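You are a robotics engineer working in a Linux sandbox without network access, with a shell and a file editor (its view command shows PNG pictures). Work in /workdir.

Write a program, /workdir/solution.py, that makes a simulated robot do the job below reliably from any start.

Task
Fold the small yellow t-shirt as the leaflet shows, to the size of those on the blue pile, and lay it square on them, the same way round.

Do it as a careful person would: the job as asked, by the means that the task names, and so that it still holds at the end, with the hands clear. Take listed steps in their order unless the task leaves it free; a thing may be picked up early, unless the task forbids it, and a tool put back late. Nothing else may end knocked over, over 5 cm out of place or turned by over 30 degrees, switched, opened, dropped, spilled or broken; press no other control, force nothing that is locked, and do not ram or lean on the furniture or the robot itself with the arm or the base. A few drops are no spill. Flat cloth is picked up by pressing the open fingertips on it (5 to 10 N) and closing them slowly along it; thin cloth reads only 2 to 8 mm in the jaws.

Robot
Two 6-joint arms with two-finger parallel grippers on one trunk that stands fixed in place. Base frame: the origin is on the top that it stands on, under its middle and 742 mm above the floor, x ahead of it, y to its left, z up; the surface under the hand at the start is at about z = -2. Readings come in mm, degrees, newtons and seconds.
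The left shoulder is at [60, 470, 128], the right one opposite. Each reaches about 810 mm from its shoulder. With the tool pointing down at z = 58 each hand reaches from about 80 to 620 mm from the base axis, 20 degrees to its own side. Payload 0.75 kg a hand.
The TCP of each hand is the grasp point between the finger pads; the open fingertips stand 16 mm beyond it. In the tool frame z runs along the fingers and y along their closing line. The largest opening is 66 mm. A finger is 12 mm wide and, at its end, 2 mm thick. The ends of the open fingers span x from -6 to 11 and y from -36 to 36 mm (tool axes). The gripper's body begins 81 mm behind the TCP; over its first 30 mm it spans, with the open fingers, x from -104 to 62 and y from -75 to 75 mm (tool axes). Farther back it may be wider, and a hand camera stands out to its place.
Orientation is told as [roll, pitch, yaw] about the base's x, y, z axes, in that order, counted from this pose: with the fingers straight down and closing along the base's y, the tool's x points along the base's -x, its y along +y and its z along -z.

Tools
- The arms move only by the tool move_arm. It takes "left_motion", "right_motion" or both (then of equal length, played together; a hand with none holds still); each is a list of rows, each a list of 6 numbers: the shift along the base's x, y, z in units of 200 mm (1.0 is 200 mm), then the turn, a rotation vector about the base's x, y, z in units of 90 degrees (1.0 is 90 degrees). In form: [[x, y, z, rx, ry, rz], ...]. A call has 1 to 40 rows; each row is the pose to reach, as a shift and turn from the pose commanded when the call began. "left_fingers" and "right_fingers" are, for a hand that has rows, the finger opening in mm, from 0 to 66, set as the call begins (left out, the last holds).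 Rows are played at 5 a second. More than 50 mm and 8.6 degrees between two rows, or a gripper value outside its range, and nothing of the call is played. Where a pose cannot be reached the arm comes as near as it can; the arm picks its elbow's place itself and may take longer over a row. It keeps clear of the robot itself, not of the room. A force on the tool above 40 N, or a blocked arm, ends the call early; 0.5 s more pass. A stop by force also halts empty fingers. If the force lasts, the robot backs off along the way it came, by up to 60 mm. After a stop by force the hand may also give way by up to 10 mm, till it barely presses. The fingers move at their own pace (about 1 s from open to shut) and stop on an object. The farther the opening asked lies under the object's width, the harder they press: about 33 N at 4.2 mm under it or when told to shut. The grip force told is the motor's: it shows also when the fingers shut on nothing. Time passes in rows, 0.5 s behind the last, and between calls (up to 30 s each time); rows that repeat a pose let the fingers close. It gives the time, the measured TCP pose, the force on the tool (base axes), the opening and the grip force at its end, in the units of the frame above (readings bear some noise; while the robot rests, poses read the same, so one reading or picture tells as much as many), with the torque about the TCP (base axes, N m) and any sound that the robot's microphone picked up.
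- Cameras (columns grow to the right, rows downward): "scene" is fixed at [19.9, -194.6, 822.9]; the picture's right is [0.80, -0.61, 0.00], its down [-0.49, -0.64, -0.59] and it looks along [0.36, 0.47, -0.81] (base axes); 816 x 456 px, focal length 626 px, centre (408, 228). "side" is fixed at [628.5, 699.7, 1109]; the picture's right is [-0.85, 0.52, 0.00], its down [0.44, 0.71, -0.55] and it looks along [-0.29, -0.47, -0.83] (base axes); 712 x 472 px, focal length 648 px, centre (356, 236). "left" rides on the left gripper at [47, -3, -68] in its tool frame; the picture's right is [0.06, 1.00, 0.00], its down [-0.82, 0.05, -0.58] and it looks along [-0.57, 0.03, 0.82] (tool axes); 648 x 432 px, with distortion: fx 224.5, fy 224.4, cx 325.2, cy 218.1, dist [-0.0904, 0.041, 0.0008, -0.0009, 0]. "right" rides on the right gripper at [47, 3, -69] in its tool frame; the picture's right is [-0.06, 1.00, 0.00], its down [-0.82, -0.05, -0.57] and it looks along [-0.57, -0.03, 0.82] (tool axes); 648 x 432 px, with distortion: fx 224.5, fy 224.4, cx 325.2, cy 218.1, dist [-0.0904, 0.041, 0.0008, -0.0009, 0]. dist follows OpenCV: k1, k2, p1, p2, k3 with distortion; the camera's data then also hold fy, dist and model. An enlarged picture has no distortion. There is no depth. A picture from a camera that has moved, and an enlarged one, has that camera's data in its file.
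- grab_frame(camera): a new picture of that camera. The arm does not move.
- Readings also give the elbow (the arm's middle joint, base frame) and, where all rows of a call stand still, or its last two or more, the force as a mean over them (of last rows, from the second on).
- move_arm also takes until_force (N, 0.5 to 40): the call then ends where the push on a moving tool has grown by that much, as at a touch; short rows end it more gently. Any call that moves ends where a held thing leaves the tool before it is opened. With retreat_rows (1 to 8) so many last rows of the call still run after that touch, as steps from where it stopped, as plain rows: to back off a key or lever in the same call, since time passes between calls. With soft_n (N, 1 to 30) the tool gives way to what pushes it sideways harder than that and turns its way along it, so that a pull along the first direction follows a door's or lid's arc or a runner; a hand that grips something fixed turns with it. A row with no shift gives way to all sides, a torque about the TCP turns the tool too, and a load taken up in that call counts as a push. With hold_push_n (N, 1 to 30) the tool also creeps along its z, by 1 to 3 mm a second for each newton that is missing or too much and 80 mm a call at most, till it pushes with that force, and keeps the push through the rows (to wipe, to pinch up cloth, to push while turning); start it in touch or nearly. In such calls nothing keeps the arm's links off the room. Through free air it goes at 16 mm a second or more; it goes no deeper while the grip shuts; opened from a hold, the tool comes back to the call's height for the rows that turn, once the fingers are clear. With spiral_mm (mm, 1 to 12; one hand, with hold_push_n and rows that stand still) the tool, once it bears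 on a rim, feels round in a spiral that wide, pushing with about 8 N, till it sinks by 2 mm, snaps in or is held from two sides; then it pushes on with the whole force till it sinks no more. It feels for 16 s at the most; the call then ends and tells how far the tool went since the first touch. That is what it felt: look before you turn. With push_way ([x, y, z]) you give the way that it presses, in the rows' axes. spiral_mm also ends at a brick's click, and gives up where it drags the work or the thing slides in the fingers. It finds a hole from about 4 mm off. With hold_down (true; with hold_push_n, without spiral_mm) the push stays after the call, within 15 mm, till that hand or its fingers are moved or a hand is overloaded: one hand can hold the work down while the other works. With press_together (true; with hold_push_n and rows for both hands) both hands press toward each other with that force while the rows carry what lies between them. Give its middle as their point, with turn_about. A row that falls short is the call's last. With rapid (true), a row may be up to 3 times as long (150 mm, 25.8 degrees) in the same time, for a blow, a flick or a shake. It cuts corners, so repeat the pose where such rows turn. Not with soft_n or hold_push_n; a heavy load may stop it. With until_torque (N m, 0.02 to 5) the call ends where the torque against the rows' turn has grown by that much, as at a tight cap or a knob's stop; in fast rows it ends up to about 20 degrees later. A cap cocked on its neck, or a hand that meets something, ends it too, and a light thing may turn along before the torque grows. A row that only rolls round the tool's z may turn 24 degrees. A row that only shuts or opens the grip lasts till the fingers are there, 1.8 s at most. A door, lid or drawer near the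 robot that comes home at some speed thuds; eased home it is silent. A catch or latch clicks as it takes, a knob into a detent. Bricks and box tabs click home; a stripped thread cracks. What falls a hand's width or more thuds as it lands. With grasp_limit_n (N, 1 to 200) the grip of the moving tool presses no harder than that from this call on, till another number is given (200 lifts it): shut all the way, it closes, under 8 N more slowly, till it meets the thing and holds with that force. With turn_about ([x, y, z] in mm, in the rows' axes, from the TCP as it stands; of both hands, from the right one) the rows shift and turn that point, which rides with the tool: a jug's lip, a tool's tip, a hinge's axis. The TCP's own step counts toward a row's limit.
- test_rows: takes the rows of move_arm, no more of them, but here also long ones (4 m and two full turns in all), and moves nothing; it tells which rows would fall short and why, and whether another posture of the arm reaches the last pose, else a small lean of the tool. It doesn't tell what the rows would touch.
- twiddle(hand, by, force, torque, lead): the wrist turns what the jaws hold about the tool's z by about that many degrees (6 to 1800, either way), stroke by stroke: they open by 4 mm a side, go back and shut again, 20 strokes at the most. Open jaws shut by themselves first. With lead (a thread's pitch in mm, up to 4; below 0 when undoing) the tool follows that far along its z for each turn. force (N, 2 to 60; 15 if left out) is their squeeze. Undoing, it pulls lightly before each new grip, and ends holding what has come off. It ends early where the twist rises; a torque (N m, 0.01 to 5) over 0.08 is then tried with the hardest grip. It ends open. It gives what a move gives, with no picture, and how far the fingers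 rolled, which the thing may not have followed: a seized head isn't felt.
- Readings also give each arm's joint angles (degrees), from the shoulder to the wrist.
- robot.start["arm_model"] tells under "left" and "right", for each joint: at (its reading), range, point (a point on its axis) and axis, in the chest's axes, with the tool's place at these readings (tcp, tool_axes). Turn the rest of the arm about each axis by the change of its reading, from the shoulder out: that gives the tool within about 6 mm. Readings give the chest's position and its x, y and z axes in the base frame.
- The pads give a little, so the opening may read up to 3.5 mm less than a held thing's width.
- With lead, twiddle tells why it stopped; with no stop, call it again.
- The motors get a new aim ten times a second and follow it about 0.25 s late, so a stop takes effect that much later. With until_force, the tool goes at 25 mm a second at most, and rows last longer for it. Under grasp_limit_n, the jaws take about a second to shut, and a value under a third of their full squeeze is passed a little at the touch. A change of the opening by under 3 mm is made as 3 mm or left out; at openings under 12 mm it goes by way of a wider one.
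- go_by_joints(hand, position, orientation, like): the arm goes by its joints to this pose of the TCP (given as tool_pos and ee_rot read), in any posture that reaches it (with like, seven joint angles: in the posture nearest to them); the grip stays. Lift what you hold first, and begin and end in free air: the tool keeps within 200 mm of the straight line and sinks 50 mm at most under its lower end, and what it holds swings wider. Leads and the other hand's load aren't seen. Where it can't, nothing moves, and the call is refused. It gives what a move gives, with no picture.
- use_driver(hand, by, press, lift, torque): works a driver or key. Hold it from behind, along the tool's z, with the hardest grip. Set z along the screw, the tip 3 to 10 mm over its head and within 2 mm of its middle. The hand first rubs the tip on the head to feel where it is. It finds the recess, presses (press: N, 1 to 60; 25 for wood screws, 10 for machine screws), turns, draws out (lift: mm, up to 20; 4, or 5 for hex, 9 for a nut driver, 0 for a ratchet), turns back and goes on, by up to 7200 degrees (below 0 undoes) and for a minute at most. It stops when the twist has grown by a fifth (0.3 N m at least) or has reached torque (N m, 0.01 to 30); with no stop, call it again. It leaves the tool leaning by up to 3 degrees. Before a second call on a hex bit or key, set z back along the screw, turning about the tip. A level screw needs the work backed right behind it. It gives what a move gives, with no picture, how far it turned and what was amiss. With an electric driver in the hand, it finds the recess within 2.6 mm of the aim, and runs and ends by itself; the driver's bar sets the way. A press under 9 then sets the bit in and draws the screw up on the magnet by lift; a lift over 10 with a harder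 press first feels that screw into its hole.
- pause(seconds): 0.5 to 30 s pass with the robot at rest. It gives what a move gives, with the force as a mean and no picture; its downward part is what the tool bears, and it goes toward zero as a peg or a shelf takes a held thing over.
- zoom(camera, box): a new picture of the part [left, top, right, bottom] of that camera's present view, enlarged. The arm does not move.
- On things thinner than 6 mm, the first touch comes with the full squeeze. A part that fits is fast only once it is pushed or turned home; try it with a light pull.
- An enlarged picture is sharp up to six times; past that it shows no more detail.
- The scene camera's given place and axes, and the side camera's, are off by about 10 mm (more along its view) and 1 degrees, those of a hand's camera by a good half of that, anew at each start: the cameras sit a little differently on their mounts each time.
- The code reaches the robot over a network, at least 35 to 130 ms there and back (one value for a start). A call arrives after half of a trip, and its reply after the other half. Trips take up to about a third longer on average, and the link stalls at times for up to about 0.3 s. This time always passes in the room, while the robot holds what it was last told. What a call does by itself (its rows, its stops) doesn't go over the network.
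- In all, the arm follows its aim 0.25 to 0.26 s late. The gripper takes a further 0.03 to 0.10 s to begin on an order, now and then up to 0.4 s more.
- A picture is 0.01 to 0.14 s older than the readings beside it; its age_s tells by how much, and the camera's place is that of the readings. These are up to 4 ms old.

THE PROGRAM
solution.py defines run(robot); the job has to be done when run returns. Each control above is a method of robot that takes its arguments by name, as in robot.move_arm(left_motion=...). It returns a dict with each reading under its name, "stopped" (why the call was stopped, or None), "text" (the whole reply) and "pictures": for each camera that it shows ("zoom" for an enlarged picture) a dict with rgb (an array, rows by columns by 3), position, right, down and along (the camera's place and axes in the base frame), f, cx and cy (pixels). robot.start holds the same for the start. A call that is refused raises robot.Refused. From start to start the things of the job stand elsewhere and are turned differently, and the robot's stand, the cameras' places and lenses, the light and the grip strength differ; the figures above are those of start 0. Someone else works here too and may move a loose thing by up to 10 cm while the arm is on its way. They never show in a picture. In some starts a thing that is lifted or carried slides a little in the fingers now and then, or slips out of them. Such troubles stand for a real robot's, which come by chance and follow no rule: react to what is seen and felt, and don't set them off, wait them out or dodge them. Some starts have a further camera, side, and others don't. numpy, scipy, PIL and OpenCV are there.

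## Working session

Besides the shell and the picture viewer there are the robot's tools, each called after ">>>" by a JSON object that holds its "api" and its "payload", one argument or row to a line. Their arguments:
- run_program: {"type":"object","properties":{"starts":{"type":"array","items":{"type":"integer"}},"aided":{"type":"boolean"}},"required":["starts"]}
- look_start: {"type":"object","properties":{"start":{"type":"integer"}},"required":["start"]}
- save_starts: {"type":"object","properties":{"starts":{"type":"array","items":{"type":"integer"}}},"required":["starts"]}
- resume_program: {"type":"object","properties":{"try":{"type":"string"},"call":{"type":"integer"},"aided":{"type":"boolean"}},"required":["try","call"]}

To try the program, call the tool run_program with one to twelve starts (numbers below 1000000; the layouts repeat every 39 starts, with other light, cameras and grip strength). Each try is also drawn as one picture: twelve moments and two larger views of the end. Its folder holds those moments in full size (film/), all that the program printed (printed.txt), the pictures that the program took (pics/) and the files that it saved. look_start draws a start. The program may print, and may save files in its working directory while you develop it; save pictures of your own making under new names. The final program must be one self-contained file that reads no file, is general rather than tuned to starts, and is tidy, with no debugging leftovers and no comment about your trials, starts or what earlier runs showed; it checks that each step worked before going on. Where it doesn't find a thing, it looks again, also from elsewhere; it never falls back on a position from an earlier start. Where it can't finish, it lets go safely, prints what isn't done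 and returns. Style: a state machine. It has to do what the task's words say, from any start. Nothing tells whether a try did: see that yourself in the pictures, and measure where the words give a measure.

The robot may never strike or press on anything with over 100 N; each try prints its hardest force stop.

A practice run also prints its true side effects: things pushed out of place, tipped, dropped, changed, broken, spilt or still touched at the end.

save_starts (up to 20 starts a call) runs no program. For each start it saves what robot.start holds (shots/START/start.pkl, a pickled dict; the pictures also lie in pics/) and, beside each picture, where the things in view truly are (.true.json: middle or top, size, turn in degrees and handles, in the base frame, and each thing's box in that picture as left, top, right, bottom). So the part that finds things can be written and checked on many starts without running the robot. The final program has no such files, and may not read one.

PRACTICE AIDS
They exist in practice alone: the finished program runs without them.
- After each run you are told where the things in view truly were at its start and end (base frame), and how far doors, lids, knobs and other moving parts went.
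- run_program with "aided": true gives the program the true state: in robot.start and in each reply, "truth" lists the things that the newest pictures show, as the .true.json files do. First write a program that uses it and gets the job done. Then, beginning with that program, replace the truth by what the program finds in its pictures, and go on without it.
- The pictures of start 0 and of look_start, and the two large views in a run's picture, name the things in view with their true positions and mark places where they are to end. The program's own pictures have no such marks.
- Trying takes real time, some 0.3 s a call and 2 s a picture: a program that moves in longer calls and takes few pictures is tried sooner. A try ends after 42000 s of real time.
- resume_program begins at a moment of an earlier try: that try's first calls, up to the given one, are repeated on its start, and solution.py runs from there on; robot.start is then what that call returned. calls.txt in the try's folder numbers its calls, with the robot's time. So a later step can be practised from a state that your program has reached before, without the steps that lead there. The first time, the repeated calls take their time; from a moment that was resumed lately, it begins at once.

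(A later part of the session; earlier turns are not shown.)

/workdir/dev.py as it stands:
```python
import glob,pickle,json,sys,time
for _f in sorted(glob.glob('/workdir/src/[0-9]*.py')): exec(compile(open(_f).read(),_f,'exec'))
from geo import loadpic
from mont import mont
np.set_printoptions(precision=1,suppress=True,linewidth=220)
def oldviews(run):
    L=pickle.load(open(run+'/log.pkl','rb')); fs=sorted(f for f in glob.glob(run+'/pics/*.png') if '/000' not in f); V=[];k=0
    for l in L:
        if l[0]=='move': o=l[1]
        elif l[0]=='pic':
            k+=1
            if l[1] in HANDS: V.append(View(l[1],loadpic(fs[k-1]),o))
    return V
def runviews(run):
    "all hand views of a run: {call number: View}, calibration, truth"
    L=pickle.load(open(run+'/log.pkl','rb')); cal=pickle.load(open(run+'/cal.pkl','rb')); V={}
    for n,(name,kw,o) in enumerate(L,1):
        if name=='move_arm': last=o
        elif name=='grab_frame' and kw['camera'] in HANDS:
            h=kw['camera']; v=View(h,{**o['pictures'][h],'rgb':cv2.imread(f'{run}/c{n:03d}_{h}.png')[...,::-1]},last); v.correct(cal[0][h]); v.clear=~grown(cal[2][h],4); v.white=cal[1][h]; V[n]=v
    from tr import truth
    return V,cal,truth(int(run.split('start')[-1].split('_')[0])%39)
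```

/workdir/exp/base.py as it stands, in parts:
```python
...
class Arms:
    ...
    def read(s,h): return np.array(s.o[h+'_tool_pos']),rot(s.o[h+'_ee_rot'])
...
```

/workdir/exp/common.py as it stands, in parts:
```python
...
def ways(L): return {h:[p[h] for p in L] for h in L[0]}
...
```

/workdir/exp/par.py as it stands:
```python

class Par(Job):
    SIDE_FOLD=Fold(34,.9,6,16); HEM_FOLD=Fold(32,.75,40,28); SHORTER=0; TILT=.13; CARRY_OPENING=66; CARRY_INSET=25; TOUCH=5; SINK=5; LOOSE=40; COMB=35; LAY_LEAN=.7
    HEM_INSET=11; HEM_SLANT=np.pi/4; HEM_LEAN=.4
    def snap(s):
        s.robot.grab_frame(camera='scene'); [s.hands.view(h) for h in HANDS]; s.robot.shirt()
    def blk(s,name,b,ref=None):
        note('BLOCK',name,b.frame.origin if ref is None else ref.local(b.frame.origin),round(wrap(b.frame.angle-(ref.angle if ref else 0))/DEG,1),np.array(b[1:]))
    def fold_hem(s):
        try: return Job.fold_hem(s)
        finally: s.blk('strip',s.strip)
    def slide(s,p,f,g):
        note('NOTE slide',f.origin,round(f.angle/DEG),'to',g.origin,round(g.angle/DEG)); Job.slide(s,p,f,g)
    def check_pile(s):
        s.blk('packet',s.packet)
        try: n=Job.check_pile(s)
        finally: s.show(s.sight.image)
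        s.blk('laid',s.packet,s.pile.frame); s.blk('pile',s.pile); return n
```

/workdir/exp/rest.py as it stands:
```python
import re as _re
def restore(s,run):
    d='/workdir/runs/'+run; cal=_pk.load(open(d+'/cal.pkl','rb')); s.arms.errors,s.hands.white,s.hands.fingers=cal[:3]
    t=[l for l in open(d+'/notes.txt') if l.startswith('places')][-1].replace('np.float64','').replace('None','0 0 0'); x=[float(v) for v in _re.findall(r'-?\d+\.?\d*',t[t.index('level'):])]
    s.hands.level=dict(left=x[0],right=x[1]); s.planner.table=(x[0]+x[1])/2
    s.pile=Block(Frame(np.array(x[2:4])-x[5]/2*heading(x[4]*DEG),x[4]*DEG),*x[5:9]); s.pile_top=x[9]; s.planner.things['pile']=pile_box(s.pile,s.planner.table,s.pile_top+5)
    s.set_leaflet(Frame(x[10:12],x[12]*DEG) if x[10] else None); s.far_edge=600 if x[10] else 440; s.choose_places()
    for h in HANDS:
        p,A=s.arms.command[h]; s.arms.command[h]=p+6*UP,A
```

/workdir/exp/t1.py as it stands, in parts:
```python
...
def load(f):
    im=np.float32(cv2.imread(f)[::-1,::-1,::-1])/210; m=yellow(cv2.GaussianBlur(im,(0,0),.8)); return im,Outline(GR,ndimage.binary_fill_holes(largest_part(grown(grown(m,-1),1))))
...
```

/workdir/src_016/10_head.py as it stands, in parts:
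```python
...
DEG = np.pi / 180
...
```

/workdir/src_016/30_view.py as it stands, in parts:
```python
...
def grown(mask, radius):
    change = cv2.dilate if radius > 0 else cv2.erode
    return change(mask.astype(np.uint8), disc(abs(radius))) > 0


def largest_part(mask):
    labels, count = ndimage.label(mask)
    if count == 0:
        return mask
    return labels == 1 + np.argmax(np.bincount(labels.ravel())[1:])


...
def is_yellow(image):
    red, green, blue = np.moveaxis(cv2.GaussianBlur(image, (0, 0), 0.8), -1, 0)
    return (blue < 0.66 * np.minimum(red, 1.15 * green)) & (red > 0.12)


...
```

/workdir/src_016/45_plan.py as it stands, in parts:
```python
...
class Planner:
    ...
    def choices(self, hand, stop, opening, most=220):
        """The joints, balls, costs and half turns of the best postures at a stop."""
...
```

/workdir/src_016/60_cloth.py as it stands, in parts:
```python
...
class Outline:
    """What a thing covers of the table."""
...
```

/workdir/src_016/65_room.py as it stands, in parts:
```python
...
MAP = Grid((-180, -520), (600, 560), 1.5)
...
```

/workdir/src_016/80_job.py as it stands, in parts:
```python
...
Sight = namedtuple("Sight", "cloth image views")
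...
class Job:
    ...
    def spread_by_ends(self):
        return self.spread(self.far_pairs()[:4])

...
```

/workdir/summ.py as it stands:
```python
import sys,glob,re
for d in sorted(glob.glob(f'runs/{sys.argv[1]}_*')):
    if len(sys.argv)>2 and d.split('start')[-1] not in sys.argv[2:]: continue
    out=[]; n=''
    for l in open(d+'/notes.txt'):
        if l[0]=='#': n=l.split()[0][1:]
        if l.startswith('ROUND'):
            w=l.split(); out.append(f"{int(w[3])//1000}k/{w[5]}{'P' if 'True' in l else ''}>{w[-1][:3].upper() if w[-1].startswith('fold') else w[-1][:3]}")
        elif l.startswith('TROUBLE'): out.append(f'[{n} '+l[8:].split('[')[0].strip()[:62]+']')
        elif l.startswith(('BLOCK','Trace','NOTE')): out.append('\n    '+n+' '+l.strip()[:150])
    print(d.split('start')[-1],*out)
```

```bash
cd /workdir; python3 summ.py 016 | cut -c1-420
```

```text
1210 29k/0.0>str 77k/0.39P>spr 95k/0.3P>spr 106k/0.91>lay 136k/0.86>FOL 
    102 NOTE slide [477.4  77.2] 182 to [468.8 -57.8] 173 
    126 BLOCK strip [470.  -52.3] 168.9 [419.1 151.9  13.3   4.4] [126 fold_hem the hands cannot get at the shirt where it lies] 64k/0.0>spr [133 spread_by_ends the left hand cannot reach there] 64k/0.0>spr 93k/0.68>spr 64k/0.4>spr 64k/0.4>fin
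1211 29k/0.0>str 58k/0.17>spr 92k/0.41P>spr 104k/0.97>lay 141k/0.96>FOL 
    113 NOTE slide [ 37.9 -93. ] -9 to [ 78.  -10.4] -9 
    148 BLOCK strip [77.9 -8.3] -13.1 [398.1 156.4   9.8   6.9] [163 carry_to_pile stopped in row 1 (left hand): the held thing lef] 32k/0.0>str 48k/0.34>str 45k/0.47>str 55k/0.0>spr 55k/0.0>fin
1212 29k/0.0>str 54k/0.0>spr 94k/0.46P>spr 104k/0.86>lay 122k/0.82>FOL 
    136 NOTE slide [436.8 168. ] -170 to [446.1 160.7] -168 [153 fold_side the hands cannot get at the shirt where it lies] 94k/0.6>spr 60k/0.56>spr 52k/0.53>str 55k/0.0>str 55k/0.0>fin
1213 29k/0.0>str 51k/0.0>spr 99k/0.94>lay 135k/0.95>FOL 
    122 NOTE slide [477.5  55.3] 169 to [490.  -10.3] 176 
    152 BLOCK strip [501.    8.3] -179.5 [435.2 134.6  17.9  19.7] 
    152 NOTE slide [281.3   6.2] 181 to [391.3   7.2] 181 [168 carry_to_pile stopped in row 1 (right hand): the held thing le] 32k/0.0>str 55k/0.01>spr 91k/0.04P>spr 105k/0.96>lay 127k/0.95>FOL 
    256 NOTE slide [476.4  73.8] 171 to [492.3   2.8] 179 
    286 BLOCK strip [502.5  18.6] -176.4 [434.7 146.7   8.4  16.8] 
    286 NOTE slide [283.6   4.6] 184 to [383.4  11. ] 184 [301 carry_to_pile stopped in row 1 (left hand): the held thing lef] 32k/0.0>fin
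1215 29k/0.0>str 42k/0.0>spr 96k/0.45P>spr 106k/0.82>lay 133k/0.85>FOL 
    122 NOTE slide [485.2  72.9] 180 to [474.8 -46.5] 176 
    163 BLOCK strip [491.1 -43. ] 173.3 [422.5 155.1   6.9   6.9] 
    163 NOTE slide [287.1 -19.2] 173 to [386.4 -30.8] 173 [178 carry_to_pile stopped in row 1 (left hand): the held thing lef] 36k/0.0>str 59k/0.43>spr 83k/0.26P>spr 81k/0.67>spr 81k/0.67>fin
1216 28k/0.0>str 59k/0.0>spr 72k/0.0>spr 64k/0.0>spr 62k/0.64>spr 47k/0.08>str 59k/0.0>spr 58k/0.0>spr 52k/0.62>str 52k/0.62>fin
1221 30k/0.0>str 56k/0.0>spr 47k/0.08>str 63k/0.0>spr 54k/0.0>spr 58k/0.0>spr 64k/0.0>spr 53k/0.0>spr 64k/0.23>spr 64k/0.23>fin
1222 [40 look_around the fingers feel nothing under them]
1224 29k/0.0>str 66k/0.0P>spr [59 spread_by_ends the left hand cannot reach there] [66 assess the right hand cannot reach there] 53k/0.0>spr [76 spread_by_ends stopped in row 3 (left hand): the force on the ] 53k/0.0>spr [94 spread_by_ends the left hand cannot reach there] [101 assess the right hand cannot reach there] 52k/0.0>spr [107 spread_by_ends stopped in row 10 (left hand): the force on the] 51k/0.13>spr [125 
1227 29k/0.0>str 62k/0.0>spr 93k/0.36P>spr 105k/0.87>lay 135k/0.89>FOL 
    138 NOTE slide [470.   36.5] 171 to [471.7 -92.4] 159 
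    167 BLOCK strip [480.1 -95.9] 157.9 [428.  160.1   7.   14. ] 
    167 NOTE slide [282.6 -15.8] 158 to [393.8 -60.9] 158 [182 carry_to_pile stopped in row 1 (left hand): the held thing lef] 35k/0.0>str 43k/0.0>str 53k/0.0>str 58k/0.0>spr 58k/0.0>fin
1229 28k/0.0>str 62k/0.0P>spr 102k/0.94>lay 138k/0.96>FOL 
    117 NOTE slide [498.4 100.2] 178 to [494.  -35.7] 178 
    153 BLOCK strip [498.1 -41. ] 176.0 [434.5 136.3  12.6   7.5] 
    153 NOTE slide [279.9 -25.8] 176 to [389.7 -33.4] 176 
    184 BLOCK packet [395.4 -33.8] 169.7 [218.  155.3   5.1   7.6] 
    186 BLOCK laid [-29.5 -60.3] 13.7 [230.4 155.5  25.4  30.8] 
    186 BLOCK pile [  43.9 -219.3] -15.1 [216.4 176.1   4.4   5.7]
1233 29k/0.0>str 61k/0.0>spr 91k/0.42P>spr 105k/0.94>lay 139k/0.94>FOL 
    126 NOTE slide [490.4 110. ] -178 to [482.  -28.1] -183 
    156 BLOCK strip [486.5 -52.3] 167.2 [434.4 147.5  13.   14.5] 
    156 NOTE slide [273.   -3.6] -193 to [399.8 -32.5] -193 [172 carry_to_pile stopped in row 1 (left hand): the held thing lef] 34k/0.0>str 41k/0.0>str 44k/0.0>str 66k/0.01>spr 66k/0.01>fin
```

```bash
cd /workdir && cat sh.sh; grep places runs/016_start1224/notes.txt | cut -c1-400; ./sh.sh 016 1224 50 138 | grep -v truth | cut -c1-260 | head -90
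```

```text
#!/bin/bash
awk -v a=$3 -v b=$4 '/^#/{n=substr($1,2)+0} n>=a&&n<=b' runs/$1_*$2*/notes.txt | grep -v " pic " | sed 's/  */ /g;s/ rows//;s/[0-9.]*s\/[0-9]* //;s/\[ /[/g;s/, /,/g' | cut -c1-140
places {'rope': (array([180., 140.]), 52, np.float64(1.4)), 'spread': (array([ 60., 104.]), 20, np.float64(0.8)), 'flat': (array([324., 104.]), 190, np.float64(4.6))} level {'left': np.float64(-3.5422748496472423), 'right': np.float64(-4.168834607089252)} pile [ 268.7 -185. ] -30 [215.9 178.3   5.5   5.   30. ] leaflet None
ROUND 2 area 66663 like 0.0 len [244. 234.9] print True -> spread_by_ends
#51 7 l:[-31 309 43] F[1.1 -0.3 1.4] w36.0/0 r:[351 46 26] F[0.2 1.5 1.3] w36.0/0 
#52 4 l:[-33 308 4] F[1. 0.3 1.2] w36.0/0 r:[356 52 -4] F[-0.7 1.6 13.2] w36.0/0 
#53 1 l:[-33 309 1] F[0.5 0.1 1.7] w36.0/0 
#54 1 l:[-33 309 0] F[-0.5 -0.4 2.2] w36.0/0 
#55 1 l:[-34 308 -2] F[1.5 0.4 6.6] w36.3/1 
#56 1 l:[-32 312 -2] F[3.9 3.4 9.9] w2.6/25 r:[354 49 -3] F[1.7 0.1 6. ] w3.3/25 
#57 13 l:[278 417 332] F[-2.1 -0.7 -2.8] w2.6/25 r:[437 18 320] F[-0.7 -1.3 -1.7] w2.6/25 
#58 2 l:[276 436 332] F[1.5 -1.3 1.3] w2.6/25 r:[437 -5 337] F[-4.1 -2.7 -3.8] w2.6/25 
#59 11 l:[75 366 90] F[0.7 0.1 1.8] w2.6/25 r:[198 -97 53] F[0.7 4.4 0.2] w2.6/25 
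 !! left hand out of reach,approached as far as the arm can: row 9 (row 9: the arm would meet the robot's body; short by 43.0 mm and 7.0 deg
TROUBLE spread_by_ends the left hand cannot reach there 
#60 1 r:[197 -97 53] F[0.9 2.7 -0.7] w29.7/0 
#61 3 r:[195 -96 113] F[-0.4 -0.7 -2.4] w29.7/0 
#62 6 r:[338 -382 312] F[0.3 0.3 -2. ] w29.7/0 
#63 33 l:[-28 305 44] F[0.1 -0.1 1.8] w2.6/25 
#64 1 l:[-29 307 42] F[0.2 -0.5 1.9] w29.7/0 
#65 2 l:[-28 307 98] F[-0.9 -1.1 -1.7] w29.7/0 
#66 6 l:[136 199 268] F[-1.5 2.1 -1.4] w65.7/0 r:[335 -244 383] F[-3.3 -2.1 -5.4] w65.7/0 
 !! right hand out of reach,approached as far as the arm can: row 4 (row 4: joint 5 at its end (1 is at the shoulder); short by 24.0 mm and 
TROUBLE assess the right hand cannot reach there 
#67 1 l:[139 200 270] F[-0.3 1.6 -2.2] w29.7/0 r:[340 -238 384] F[-2.7 -3.1 -3.2] w29.7/0 
#68 3 l:[163 167 341] F[-1.3 2.1 -2.9] w29.7/0 r:[351 -229 396] F[-1.9 -0.2 -2.8] w29.7/0 
#69 3 l:[142 197 270] F[1.7 -3.3 1.1] w65.7/0 r:[223 -155 357] F[1.6 3.2 2.4] w65.7/0 
#72 3 l:[215 420 276] F[0.7 -0.2 1.5] w65.7/0 r:[312 -368 364] F[2.8 0. 2.7] w65.7/0 
ROUND 4 area 53255 like 0.0 len [161. 304.3] print False -> spread_by_ends
#75 10 l:[-120 258 -45] F[-0.3 -0.4 0.8] w35.6/0 r:[334 -4 38] F[0.8 1.1 0.3] w35.6/0 
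#76 6 l:[-109 259 -46] F[-0.8 1.1 2.6] w35.3/0 r:[333 -5 30] F[-1.2 -2.1 -1.1] w35.6/0 stopped in row 3 (left hand): the force on the tool p
 !! stops so far: 1,the hardest at 61 N
TROUBLE spread_by_ends stopped in row 3 (left hand): the force on the tool passed its limit at 61 N (the readings are from after the stop); 
#77 1 l:[-109 259 -46] F[-0.1 2.3 1.2] w30.4/0 r:[333 -5 30] F[-1. -2.3 -0.7] w29.7/0 
 !! stops so far: 1,the hardest at 61 N
#78 3 l:[-104 264 10] F[0.8 -0.6 -1.9] w30.4/0 r:[334 -3 84] F[-1.3 -1.7 -1.8] w29.7/0 
 !! stops so far: 1,the hardest at 61 N
#79 9 l:[234 228 348] F[0.2 -1.4 -2.7] w66.0/0 r:[224 -150 367] F[2. 4. 3.9] w65.7/0 
 !! stops so far: 1,the hardest at 61 N
ROUND 5 area 53088 like 0.0 len [161.2 308.6] print False -> spread_by_ends
#82 10 l:[-22 301 36] F[-0.3 -0.1 0.3] w36.0/0 r:[337 2 50] F[0.2 1. 0.7] w35.6/0 
 !! stops so far: 1,the hardest at 61 N
#83 4 l:[-23 302 -2] F[2.6 0.8 11. ] w36.3/1 r:[336 -6 6] F[-0.2 -0.3 1. ] w35.6/0 
 !! stops so far: 1,the hardest at 61 N
#84 1 r:[336 -5 3] F[1.1 1.6 2.7] w35.6/0 
 !! stops so far: 1,the hardest at 61 N
#85 1 r:[337 -5 2] F[1.6 0.9 14.1] w36.3/1 
 !! stops so far: 1,the hardest at 61 N
#86 1 l:[-21 305 -2] F[5.1 4.9 10.1] w3.0/25 r:[336 -6 2] F[0.8 1.5 4.5] w3.6/25 
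 !! stops so far: 1,the hardest at 61 N
#87 13 l:[284 415 328] F[0. -0.5 -1.5] w3.0/25 r:[441 24 321] F[4.3 4.1 1.2] w3.6/25 
 !! stops so far: 1,the hardest at 61 N
#88 2 l:[283 422 328] F[0.3 -0.3 -0.7] w3.0/25 r:[440 11 337] F[1.8 1.9 1.8] w3.6/25 stopped in row 2 (right hand): the force on the tool ch
 !! stops so far: 1,the hardest at 61 N
#89 1 l:[284 426 328] F[1.7 -0.9 2.2] w3.0/25 r:[443 9 337] F[1.2 2.2 3.1] w3.6/25 
 !! stops so far: 1,the hardest at 61 N
#90 2 l:[282 430 328] F[-0.9 0.1 -0.2] w3.0/25 r:[441 2 337] F[1.6 2.2 2.3] w3.6/25 stopped in row 2 (right hand): the force on the tool cha
 !! stops so far: 1,the hardest at 61 N
#91 1 l:[282 431 327] F[2.2 0. 1.7] w3.0/25 r:[445 -2 332] F[2.2 2.5 2.5] w3.6/25 
 !! stops so far: 1,the hardest at 61 N
#92 1 l:[280 432 328] F[-1.2 0.5 -2.4] w3.0/25 r:[441 -5 336] F[1.8 1.6 1.5] w3.6/25 stopped in row 1 (right hand): the force on the tool ch
 !! stops so far: 1,the hardest at 61 N
#93 1 l:[281 437 327] F[1.2 -2. 1.8] w3.0/25 r:[444 -9 326] F[3.1 4. 2.8] w3.6/25 
 !! stops so far: 1,the hardest at 61 N
#94 11 l:[75 365 90] F[0.9 -1. 1.2] w3.0/25 r:[201 -96 48] F[2.4 3.6 -0.7] w3.3/25 
 !! left hand out of reach,approached as far as the arm can: row 9 (row 9: the arm would meet the robot's body; short by 44.0 mm and 7.0 deg
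 !! stops so far: 1,the hardest at 61 N
TROUBLE spread_by_ends the left hand cannot reach there 
#95 1 r:[200 -97 48] F[1.2 3.7 -1.5] w30.4/0 
 !! stops so far: 1,the hardest at 61 N
#96 2 r:[197 -97 109] F[0.3 -0.6 -1.3] w30.4/0 
 !! stops so far: 1,the hardest at 61 N
#97 6 r:[340 -384 310] F[-1.3 -1. -1.1] w30.4/0 
 !! stops so far: 1,the hardest at 61 N
#98 33 l:[-25 306 43] F[0.6 -0.1 2.2] w3.0/25 
 !! stops so far: 1,the hardest at 61 N
#99 1 l:[-26 307 41] F[0.1 -0.4 1.9] w30.0/0 
 !! stops so far: 1,the hardest at 61 N
#100 2 l:[-26 309 98] F[-0.9 -0.3 -1.3] w30.0/0 
 !! stops so far: 1,the hardest at 61 N
#101 6 l:[91 211 230] F[-1.4 2.8 -1.8] w66.0/0 r:[348 -309 358] F[-4. -2.1 -4.3] w66.0/0 
 !! right hand out of reach,approached as far as the arm can: row 3 (row 3: joint 5 at its end (1 is at the shoulder); short by 47.0 mm and 
 !! stops so far: 1,the hardest at 61 N
TROUBLE assess the right hand cannot reach there 
#102 1 l:[91 210 231] F[-0.1 1.4 -0.4] w30.0/0 r:[353 -307 358] F[-2.9 -2. -2.7] w30.0/0 
 !! stops so far: 1,the hardest at 61 N
#103 3 l:[116 176 299] F[-2. 2.2 -1.8] w30.0/0 r:[391 -290 395] F[-4.1 -1.8 -5.4] w30.0/0 
 !! stops so far: 1,the hardest at 61 N
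#104 6 l:[94 204 226] F[1.8 -3.1 0.5] w66.0/0 r:[224 -156 357] F[1.3 4. 3.4] w66.0/0 
 !! stops so far: 1,the hardest at 61 N
ROUND 7 area 52202 like 0.0 len [150.5 172.7] print False -> spread_by_ends
#107 10 l:[-164 254 -54] F[0.2 0.4 -0.4] w36.0/0 r:[316 -21 60] F[-0.8 0.1 -1.4] w36.0/0 stopped in row 10 (left hand): the force on the too
 !! stops so far: 2,the hardest at 137 N
```

View /workdir/runs/016_start1224/film.png

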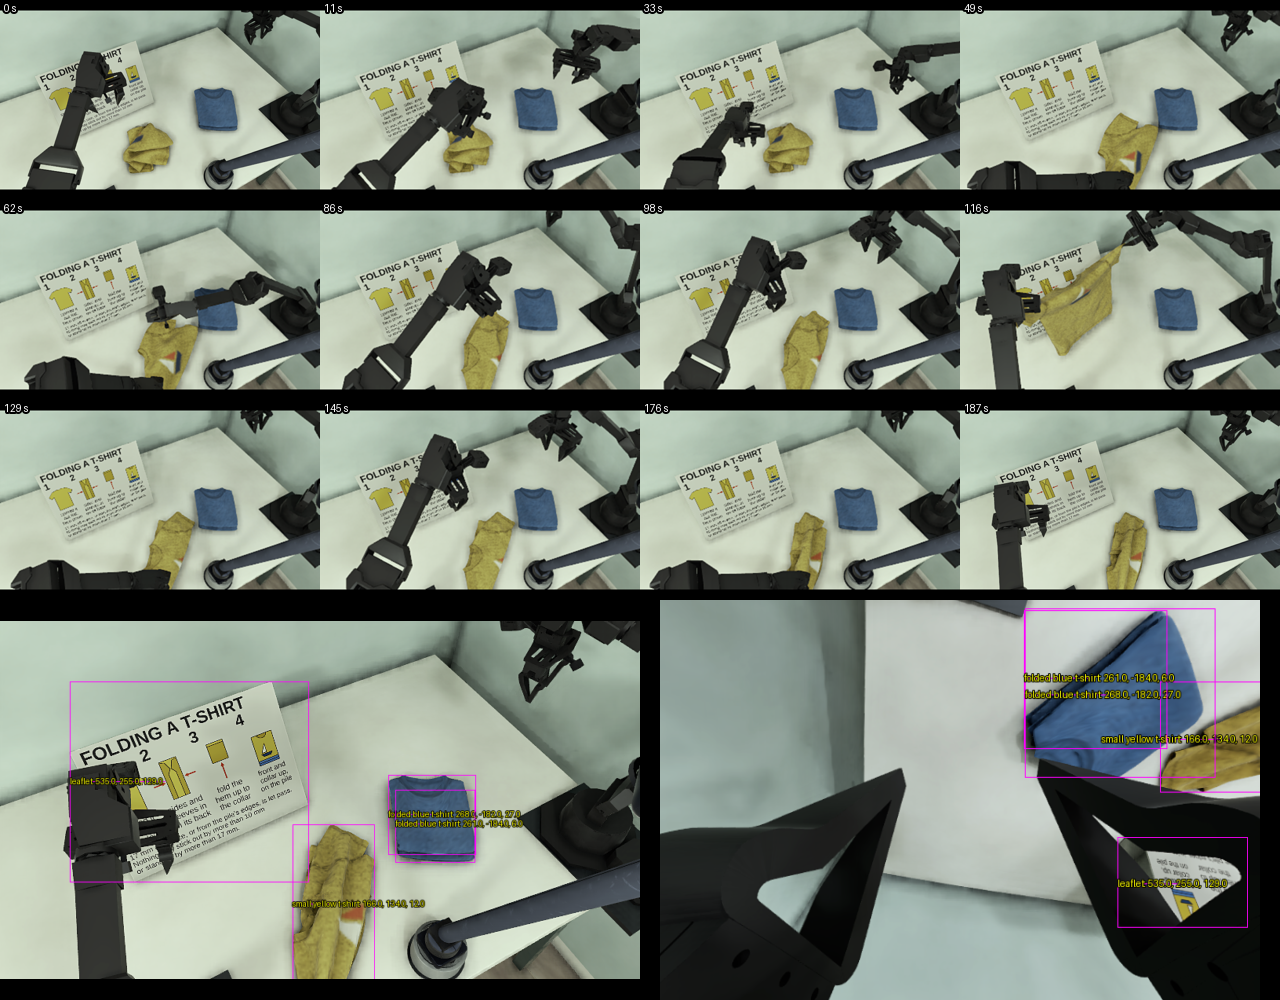

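```bash
cd /workdir && sed -i 's/grep -v " pic "/grep -v " pic \\|stops so far"/' sh.sh; grep -h "out of reach" runs/016_*/notes.txt | cut -c1-330 | sort | uniq | head -12; ./sh.sh 016 1222 24 42; cat src/65_room.py
```

```text
   !! left hand out of reach, approached as far as the arm can: row 1 (row 1: the arm would meet the robot's body; short by 29.0 mm and 3.0 degrees)
   !! left hand out of reach, approached as far as the arm can: row 11 (row 11: the arm would meet the robot's body; short by 33.0 mm and 0.0 degrees)
   !! left hand out of reach, approached as far as the arm can: row 6 (row 6: the arm would meet the robot's body; short by 29.0 mm and 7.0 degrees)
   !! left hand out of reach, approached as far as the arm can: row 9 (row 9: the arm would meet the robot's body; short by 41.0 mm and 7.0 degrees)
   !! left hand out of reach, approached as far as the arm can: row 9 (row 9: the arm would meet the robot's body; short by 43.0 mm and 7.0 degrees)
   !! left hand out of reach, approached as far as the arm can: row 9 (row 9: the arm would meet the robot's body; short by 44.0 mm and 7.0 degrees)
   !! right hand out of reach, approached as far as the arm can: row 2 (row 2: joint 5 at its end (1 is at the shoulder); short by 11.0 mm and 1.0 degrees)
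   !! right hand out of reach, approached as far as the arm can: row 2 (row 2: joint 5 at its end (1 is at the shoulder); short by 24.0 mm and 6.0 degrees)
   !! right hand out of reach, approached as far as the arm can: row 3 (row 3: joint 5 at its end (1 is at the shoulder); short by 47.0 mm and 12.0 degrees)
   !! right hand out of reach, approached as far as the arm can: row 4 (row 4: joint 5 at its end (1 is at the shoulder); short by 24.0 mm and 6.0 degrees)
#25 4 l:[291 422 262] F[2.2 -0.7 1. ] w66.0/0 r:[245 -193 336] F[0.6 1. -1.1] w66.0/0 
#27 7 l:[292 258 52] F[0.3 -0.3 0.4] w30.0/0 r:[262 -376 58] F[0.1 0.5 1.2] w30.0/0 
#28 4 l:[290 254 12] F[0.5 -0.2 1.2] w30.0/0 r:[264 -377 19] F[-0.3 0.4 2.1] w30.0/0 
#29 1 l:[289 253 9] F[0.8 -0.5 2. ] w30.0/0 r:[264 -376 16] F[0.9 0.1 1.1] w30.0/0 
#30 1 l:[289 253 6] F[0. -0.4 2.5] w30.0/0 r:[264 -377 14] F[0. 0. 1.7] w30.0/0 
#31 1 l:[289 253 2] F[0.8 -1.2 1.9] w30.0/0 r:[264 -377 12] F[0.5 -0.1 1.9] w30.0/0 
#32 1 l:[289 253 0] F[-0.5 -0.2 2.7] w30.0/0 r:[265 -377 10] F[0.7 0.2 1.7] w30.0/0 
#33 1 l:[289 253 -4] F[-0.3 -0.3 1.9] w30.0/0 r:[264 -377 7] F[0.3 0.2 2. ] w30.0/0 
#34 1 l:[289 253 -6] F[-0.1 -0.2 1.5] w30.0/0 r:[264 -377 4] F[-0.2 1.4 2.4] w30.0/0 
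#35 1 l:[289 253 -9] F[0.5 0.3 1.1] w30.0/0 r:[264 -377 2] F[0.6 0.5 1.9] w30.0/0 
#36 1 l:[289 252 -10] F[-2.6 2.9 14.5] w30.0/0 r:[264 -377 0] F[1.2 0. 2.8] w30.0/0 
#37 1 r:[264 -377 -3] F[0.6 0.8 1.4] w30.0/0 
#38 1 r:[264 -377 -5] F[0.8 0.4 1.7] w30.0/0 
#39 1 r:[264 -377 -7] F[0.7 1. 1.1] w30.0/0 
#40 1 r:[264 -377 -9] F[-1.9 -1.9 14. ] w30.0/0 
TROUBLE look_around the fingers feel nothing under them 
#41 1 l:[289 253 -10] F[-3.1 2.1 19.1] w30.0/0 r:[264 -377 -9] F[-4. -2.2 14.2] w30.0/0 
#42 3 l:[285 258 39] F[0.4 -0.8 -2. ] w30.0/0 r:[257 -379 46] F[0. 0.1 -2.2] w30.0/0 

# ---------------------------------------------------------------- the other things on the table

MAP = Grid((-180, -520), (600, 560), 1.5)
CARD_LEAN, CARD_HALF_WIDTH, CARD_HEIGHT = 28 * DEG, 210.0, 265.0


def find_leaflet(points, table):
    """The frame at the middle of the leaflet's foot, pointing to its back, from points on its print."""
    height = points[:, 2] - table
    points = points[(height > 12) & (height < CARD_HEIGHT) & (points[:, 0] > 250) & (norm(points) < 900)]
    if len(points) < 80:
        return None
    setback = (points[:, 2] - table) * np.tan(CARD_LEAN)
    votes = []
    for angle in np.arange(-50, 50) * DEG:
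        feet = np.sort(points[:, :2] @ heading(angle) - setback)
        counts = np.searchsorted(feet, feet + 12) - np.arange(len(feet))
        votes.append((counts.max(), angle, feet[counts.argmax()] + 6))
    _, angle, foot = max(votes)
    frame = Frame(foot * heading(angle), angle)
    u, v = frame.local(points).T
    on_card = abs(u - setback) < 10
    on_card &= abs(v - np.median(v[on_card])) < 1.5 * CARD_HALF_WIDTH
    if on_card.sum() < 80 or np.ptp(points[on_card, 2]) < 80:
        return None
    slope, shift = np.polyfit(v[on_card], (u - setback)[on_card], 1)
    middle = np.sort(v[on_card])[[2, -3]].mean()
    return Frame(frame.place((shift + slope * middle, middle)), angle - slope)


def leaflet_box(frame, table):
    axes = spin(2, frame.angle) @ spin(1, CARD_LEAN)
    return Box(at_height(frame.origin, table) + axes @ [60, 0, 150], axes, (60, CARD_HALF_WIDTH + 10, 155))


def find_pile(views, z):
    """The pile's top as a block, from views that have the whole of it between them."""
    blue, seen = 0, 0
    for view in views:
        image, clear = view.colours(MAP, z)
        blue, seen = blue + (is_blue(image) & clear), seen + clear
    mask = ndimage.binary_fill_holes(largest_part(grown(grown(grown(blue > 0.7 * seen, 2), -5), 3)))
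    if not 25000 < mask.sum() * MAP.cell ** 2 < 70000:
        return None
    outline = Outline(MAP, mask)
    corners = cv2.boxPoints(cv2.minAreaRect(np.float32(outline.rim)))
    frame = Frame(corners.mean(0), bearing(max(np.diff(corners, axis=0), key=norm)))
    u, v = frame.local(outline.points).T
    shade = np.log(mosaic(views, MAP, z)[..., 2] + 0.02)
    lines = abs(cv2.GaussianBlur(shade, (0, 0), 1.5) - cv2.GaussianBlur(shade, (0, 0), 4))[mask]

    def collar_signs(depth):
        """The collar's end has sloping shoulders, and the collar's seams show near it."""
        return np.log(lines[(depth > 18) & (depth < 60) & (abs(v) < 50)].mean()) - 2 * np.log((depth < 16).sum())

    turned = collar_signs(u - u.min()) > collar_signs(u.max() - u)
    return fit_block(outline, frame.angle + np.pi * turned)


def height_of(block, points):
    """The height of a folded thing's top, from the points in space that lie on it."""
    u, v = block.frame.local(points).T
    on_top = (u > 15) & (u < block.length - 25) & (abs(v) < block.width / 2 - 15) & (abs(points[:, 2] - 50) < 50)
    return np.median(points[on_top, 2]) if on_top.sum() >= 5 else None


def pile_box(pile, table, top):
    return Box(at_height(pile.frame.place((pile.length / 2, 0)), (table + top) / 2), spin(2, pile.frame.angle),
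               (pile.length / 2 + 3, pile.width / 2 + 5, (top - table) / 2))


def find_far_edge(views, table):
    return 420.0
```

```bash
cd /workdir && G=1 T=1 W=640 O=v/a.png python3 crop.py 016 7 250 1216/0-999 1221/0-999
```

```text
(no output)
```

View /workdir/v/a.png

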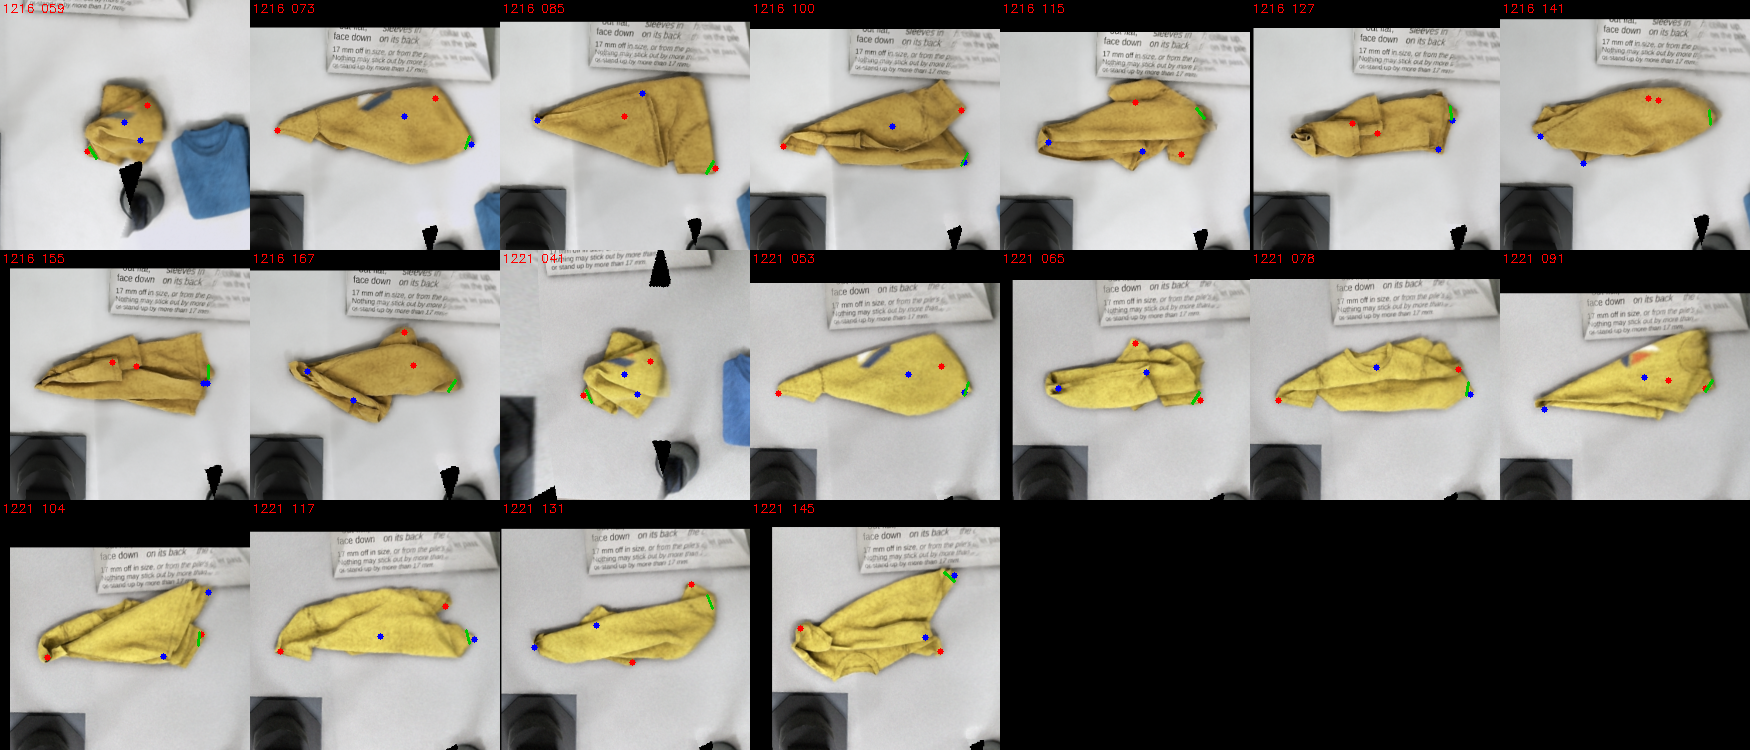

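```bash
cd /workdir && cat dev.py; cat exp/data.py; sed -n 303,362p src/80_job.py; cat > exp/off.py <<'E'
exec(open('/workdir/dev.py').read())
import pickle as _pk,glob,os
note=print
exec(open('/workdir/exp/par.py').read()); exec(open('/workdir/exp/rest.py').read())
class RB:
    start=_pk.load(open('/workdir/shots/0/start.pkl','rb')); Refused=KeyError
def job(run,s):
    j=Par(RB); restore(j,f'{run}_start{s}'); j.dir=f'/workdir/runs/{run}_start{s}'; return j
def see(j,n):
    t,im=_pk.load(open(f'{j.dir}/o{n:03d}.pkl','rb')); im=np.float32(im)
    m=is_yellow(im)
    m=grown(ndimage.binary_fill_holes(grown(largest_part(grown(m,-1)),7)),-6); j.sight=Sight(Outline(MAP,m),im,[]); j.truth=t; return j.sight.cloth
def verbose(j):
    P=j.planner; op=P.plan; og=P.gaps; G=[]
    P.gaps=lambda *a:(G.append(og(*a)),G[-1])[1]
    def plan(ways,*a):
        G.clear()
        try: r=op(ways,*a); print('  ok',round(r[1],2),G and G[0].round()); return r
        except NoWay as e: print('  NOWAY',e,G and G[0].round(),{h:w[0].point.round() for h,w in ways.items()}); j.ways=ways; raise
    P.plan=plan
class Done(Exception): pass
def stop(*a,**k): raise Done()
E
cat > /tmp/a.py <<'E'
exec(open('/workdir/exp/off.py').read())
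for s,n in((1216,73),(1221,53)):
    j=job('016',s); see(j,n); verbose(j); j.pinch=stop; print(s,[(p.frame.origin,round(p.frame.angle/DEG)) for p in j.places['spread'][:4]],j.leaflet.origin)
    try: print(j.spread_by_ends().__name__)
    except Done: pass
    for h,w in j.ways.items():
        o=[]
        for st in w:
            try: c=j.planner.choices(h,st,36); o.append(f'{np.int_(st.point)}{c[2].min():.1f}')
            except NoWay: o.append(f'{np.int_(st.point)}X')
        print(h,*o)
E
python3 /tmp/a.py
```

```text
import glob,pickle,json,sys,time
for _f in sorted(glob.glob('/workdir/src/[0-9]*.py')): exec(compile(open(_f).read(),_f,'exec'))
from geo import loadpic
from mont import mont
np.set_printoptions(precision=1,suppress=True,linewidth=220)
def oldviews(run):
    L=pickle.load(open(run+'/log.pkl','rb')); fs=sorted(f for f in glob.glob(run+'/pics/*.png') if '/000' not in f); V=[];k=0
    for l in L:
        if l[0]=='move': o=l[1]
        elif l[0]=='pic':
            k+=1
            if l[1] in HANDS: V.append(View(l[1],loadpic(fs[k-1]),o))
    return V
def runviews(run):
    "all hand views of a run: {call number: View}, calibration, truth"
    L=pickle.load(open(run+'/log.pkl','rb')); cal=pickle.load(open(run+'/cal.pkl','rb')); V={}
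    for n,(name,kw,o) in enumerate(L,1):
        if name=='move_arm': last=o
        elif name=='grab_frame' and kw['camera'] in HANDS:
            h=kw['camera']; v=View(h,{**o['pictures'][h],'rgb':cv2.imread(f'{run}/c{n:03d}_{h}.png')[...,::-1]},last); v.correct(cal[0][h]); v.clear=~grown(cal[2][h],4); v.white=cal[1][h]; V[n]=v
    from tr import truth
    return V,cal,truth(int(run.split('start')[-1].split('_')[0])%39)
exec(open('dev.py').read())
import os
def looks(pat):
    "(name, Outline, truth, image) for every look of these runs"
    for d in sorted(glob.glob(pat)):
        c=d+'/masks.pkl'
        if not os.path.exists(c):
            V,cal,th=runviews(d); out={}
            class J: leaflet=None
            for f in sorted(glob.glob(d+'/o*.pkl')):
                n=int(f[-7:-4]); vs=[V[k] for k in (n-7,n-6,n-4,n-3,n-1,n) if k in V and (k>=n-1 or all(j in V for j in (n-3,n-4)) and (k>=n-4 or n-6 in V and n-7 in V))]
                out[n]=Job.shirt_in(J,vs,0)[0]
            pickle.dump(out,open(c,'wb'))
        for n,m in pickle.load(open(c,'rb')).items():
            if m.sum()>3000: t,im=pickle.load(open(f'{d}/o{n:03d}.pkl','rb')); yield d.split('start')[-1]+'/%d'%n,Outline(MAP,m),t,np.float32(im)
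    def sleeve_tips(self):
        """The outermost corners of the sleeves, by the hand on whose side they lie."""
        cloth, hem = self.sight.cloth, self.hem
        sides = {hand: SIDE[hand] * np.sign(hem.across[1]) for hand in HANDS}
        return {hand: self.corner(cloth.farthest(side * hem.across + 0.4 * hem.along, hem.place((300, side * 200)), 130))
                for hand, side in sides.items()}

    def far_pairs(self):
        """Pairs of sharp corners so far apart that they are ends of the shirt, other than those last held."""
        pairs, least = [], 375 if self.last_lay else 410
        corners = [(self.corner(tip), share) for tip, share in self.sight.cloth.tips()]
        for (a, share_a), (b, share_b) in itertools.permutations(corners, 2):
            span, leftness = norm(a.point - b.point), unit(a.point - b.point)[1]
            again = sum(min(norm(a.point - held), norm(b.point - held)) < 70 for held in self.last_held) == 2
            if span > least and not again and leftness > -0.2:
                cost = 400 * (share_a + share_b) + self.crowded(a.point) + self.crowded(b.point) - span - 20 * leftness
                pairs.append((cost, {"left": a, "right": b}))
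        return [pair for _, pair in sorted(pairs, key=lambda found: found[0])]

    def rope_stops(self, hand, start, ridge, place):
        """Lifts the shirt clear from the start and draws it out along the table."""
        side = place.left * SIDE[hand]
        too_far = max(0.0, norm(place.frame.place((0, -270 * side)) - SHOULDER[hand][:2]) - 630)
        top = at_height(place.frame.place((0, (too_far - 270) * side)), 535)
        end = at_height(place.frame.place((0, (too_far + 265) * side)), 40)
        self.last_held, self.last_lay, self.tail = [], None, top[:2]
        return [Stop(point, ridge, 0.02) for point in [*between(start, top, 7), top, *between(top, end, 9)]]

    def hang_from(self, grasps):
        """Hangs the shirt from the first of these corners in reach and lays it down lengthwise, away from the pile."""
        first = "left" if self.pile.frame.origin[1] < 0 else "right"

        def plan(option):
            grasp, hand, place = option
            down = self.on_cloth(hand, grasp, 0.5)
            above = down.point + 70 * UP
            stops = [down, Stop(above, grasp.ridge, 0.5), *self.rope_stops(hand, above, grasp.ridge, place)]
            return self.hands.plan_anew({hand: stops}, 36)[0]

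        paths = first_possible(plan, itertools.product(grasps, (first, OTHER[first]), self.places["rope"][:3]))
        self.hands.go(self.pinch(paths, 36), step=70)
        self.hands.let_go(paths)
        return self.assess

    def string_out(self):
        """Takes the corner that sticks out most, or that hung lowest, so that an end of the shirt comes out."""
        cloth = self.sight.cloth
        tips = sorted(cloth.tips(), key=lambda tip: self.crowded(self.corner(tip[0]).point) + (
            50 * tip[1] - norm(tip[0] - cloth.core()) if self.tail is None else 300 * tip[1] + norm(tip[0] - self.tail)))
        return self.hang_from([self.corner(tip) for tip, _ in tips])

    def turn_over(self):
        """Takes the sleeve next to the pile over to the other side, which turns the shirt face down."""
        return self.hang_from([self.sleeve_tips()["left" if self.pile.frame.origin[1] > 0 else "right"]])

    def lay_stops(self, place, ridges, gap, lay):
        """Lowers the hanging shirt so that it trails behind the hands and ends flat at the place."""
        flat = max(24, lay.hang - lay.trail + 20)
        track = [(lay.trail + 12, lay.hang + 25), *np.linspace((lay.trail, lay.hang - 20), (38, flat), 9), (8, 9)]
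        return [abreast(place.frame.place((u, 0)), leftward(place.left * place.frame.across), gap,
1216 [(array([108., 272.]), -40), (array([108., 284.]), -35), (array([120., 284.]), -45), (array([108., 284.]), -30)] [476.7  80.4]
  NOWAY no room for the hands [] {'left': array([336., 419.,  -9.]), 'right': array([306., -55.,  -7.])}
  NOWAY no room for the hands [] {'left': array([336., 419.,  -9.]), 'right': array([306., -55.,  -7.])}
  NOWAY no room for the hands [] {'left': array([336., 419.,  -9.]), 'right': array([306., -55.,  -7.])}
  NOWAY no room for the hands [] {'left': array([336., 419.,  -9.]), 'right': array([306., -55.,  -7.])}
  NOWAY no room for the hands [] {'left': array([341., 419.,  -9.]), 'right': array([306., -55.,  -7.])}
  NOWAY no room for the hands [] {'left': array([341., 419.,  -9.]), 'right': array([306., -55.,  -7.])}
  NOWAY no room for the hands [] {'left': array([341., 419.,  -9.]), 'right': array([306., -55.,  -7.])}
  NOWAY no room for the hands [] {'left': array([341., 419.,  -9.]), 'right': array([306., -55.,  -7.])}
string_out
left [341 418  -8]0.0 [339 391  70]0.0 [351 386 133]0.0 [372 378 180]0.0 [397 365 222]0.0 [426 349 261]0.0 [458 328 299]0.0 [491 304 335]0.1 [504 326 327]0.1 [493 332 282]0.0 [464 349 248]0.0 [435 366 215]0.0 [405 383 182]0.0 [376 400 149]0.0 [346 417 115]0.0 [317 434  82]0.0 [287 451  49]0.0 [258 468  16]0.0 [232 483   1]0.0
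right [306 -55  -7]0.0 [308 -27  70]0.0 [302 -30 133]0.0 [296 -35 180]0.0 [291 -40 222]0.0 [286 -47 261]0.0 [283 -53 299]0.0 [281 -58 335]0.1 [269 -80 327]0.0 [258 -74 282]0.0 [229 -57 248]0.0 [200 -40 215]0.0 [170 -23 182]0.0 [141  -6 149]0.0 [111  10 115]0.0 [82 27 82]0.0 [52 44 49]0.4 [23 61 16]51.4 [-2 76  1]51.7
1221 [(array([108., 272.]), -40), (array([120., 260.]), -45), (array([108., 284.]), -35), (array([120., 140.]), -20)] [492.5 132.2]
  NOWAY no room for the hands [] {'left': array([324., 453.,  -4.]), 'right': array([330., -16.,  -4.])}
  NOWAY no room for the hands [] {'left': array([324., 453.,  -4.]), 'right': array([330., -16.,  -4.])}
  NOWAY no room for the hands [] {'left': array([324., 453.,  -4.]), 'right': array([330., -16.,  -4.])}
  ok 0.13 [266.  20.   4.]
left [324 453  -4]0.0 [324 428  70]0.0 [339 421 133]0.0 [363 405 180]0.0 [392 383 222]0.0 [423 353 261]0.0 [457 315 299]0.0 [492 271 335]0.1 [506 291 330]0.1 [496 298 285]0.0 [468 318 252]0.0 [441 337 219]0.0 [413 357 185]0.0 [385 376 152]0.0 [357 396 119]0.0 [329 415  86]0.0 [301 435  52]0.0 [273 454  19]0.0 [249 471   4]0.0
right [329 -16  -4]0.0 [329   8  70]0.0 [319   1 133]0.0 [305 -10 180]0.0 [291 -24 222]0.0 [277 -40 261]0.0 [263 -56 299]0.0 [251 -72 335]0.0 [236 -93 330]0.0 [227 -86 285]0.0 [199 -66 252]0.0 [171 -47 219]0.0 [143 -27 185]0.0 [115  -8 152]0.0 [ 87  11 119]0.0 [60 30 86]0.3 [32 50 52]51.3 [ 4 69 19]51.9 [-20  86   4]51.9
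```

```bash
cd /workdir && for s in 1210 1211 1212 1213 1215 1227 1229 1233; do grep places runs/016_start$s/notes.txt | tail -1 | sed 's/np.float64//g;s/array//g;s/level.*} pile/pile/' | cut -c8-230; done; G=1 T=1 W=640 O=v/a.png python3 crop.py 016 7 255 1210/45-130 1215/45-165 1227/45-170 1233/61-170 1211/45-160
```

```text
{'rope': (([336.,  44.]), 0, (0.0)), 'spread': (([132., 104.]), -15, (0.1)), 'flat': (([456.,  80.]), 175, (0.4))} pile [ 110.6 -247.6] 3 [215.3 174.9   4.5   5.6  30.3] leaflet (([477.4,  -5.5]), -7)
{'rope': (([ 216., -160.]), 15, (0.3)), 'spread': (([ 360., -112.]), 170, (2.6)), 'flat': (([  48., -100.]), -10, (1.8))} pile [218.9 210.6] 171 [216.3 177.    4.6   5.5  30.8] leaflet None
{'rope': (([204., 164.]), 90, (1.2)), 'spread': (([180., 284.]), -20, (0.2)), 'flat': (([420., 164.]), 185, (6.7))} pile [ 311.7 -132.5] 13 [216.9 179.    4.5   6.5  34.7] leaflet (([494. , 144.2]), -21)
{'rope': (([360.,  -4.]), 0, (0.0)), 'spread': (([132., 128.]), -20, (0.2)), 'flat': (([468.,  68.]), 170, (1.5))} pile [ 125.6 -212.1] 8 [215.5 176.5   4.3   6.   28.7] leaflet (([515.6,  45.3]), -1)
{'rope': (([240., 140.]), 338, (0.2)), 'spread': (([168., 116.]), -10, (0.0)), 'flat': (([468.,  80.]), 175, (0.2))} pile [ 270.  -236.6] -7 [217.1 178.3   5.    6.1  31.6] leaflet (([523.3, 113.6]), -11)
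{'rope': (([372.,  -4.]), 0, (0.0)), 'spread': (([156., 140.]), -15, (0.1)), 'flat': (([468.,  44.]), 170, (0.2))} pile [ 123.5 -226.9] 21 [214.9 176.7   5.3   5.2  25.8] leaflet (([516.3,   0.6]), -2)
{'rope': (([396.,  -4.]), 0, (0.0)), 'spread': (([132., 128.]), -20, (0.1)), 'flat': (([480.,  92.]), 180, (0.1))} pile [ 147.2 -247.1] -15 [215.8 176.5   3.7   5.5  31.5] leaflet (([515.8, 142.9]), 0)
{'rope': (([300.,  -4.]), 0, (0.0)), 'spread': (([108.,  68.]), 25, (0.2)), 'flat': (([468., 116.]), 180, (1.0))} pile [  49.1 -198.8] -8 [215.5 176.3   5.    6.   33. ] leaflet (([496.2,  19.4]), -1)
```

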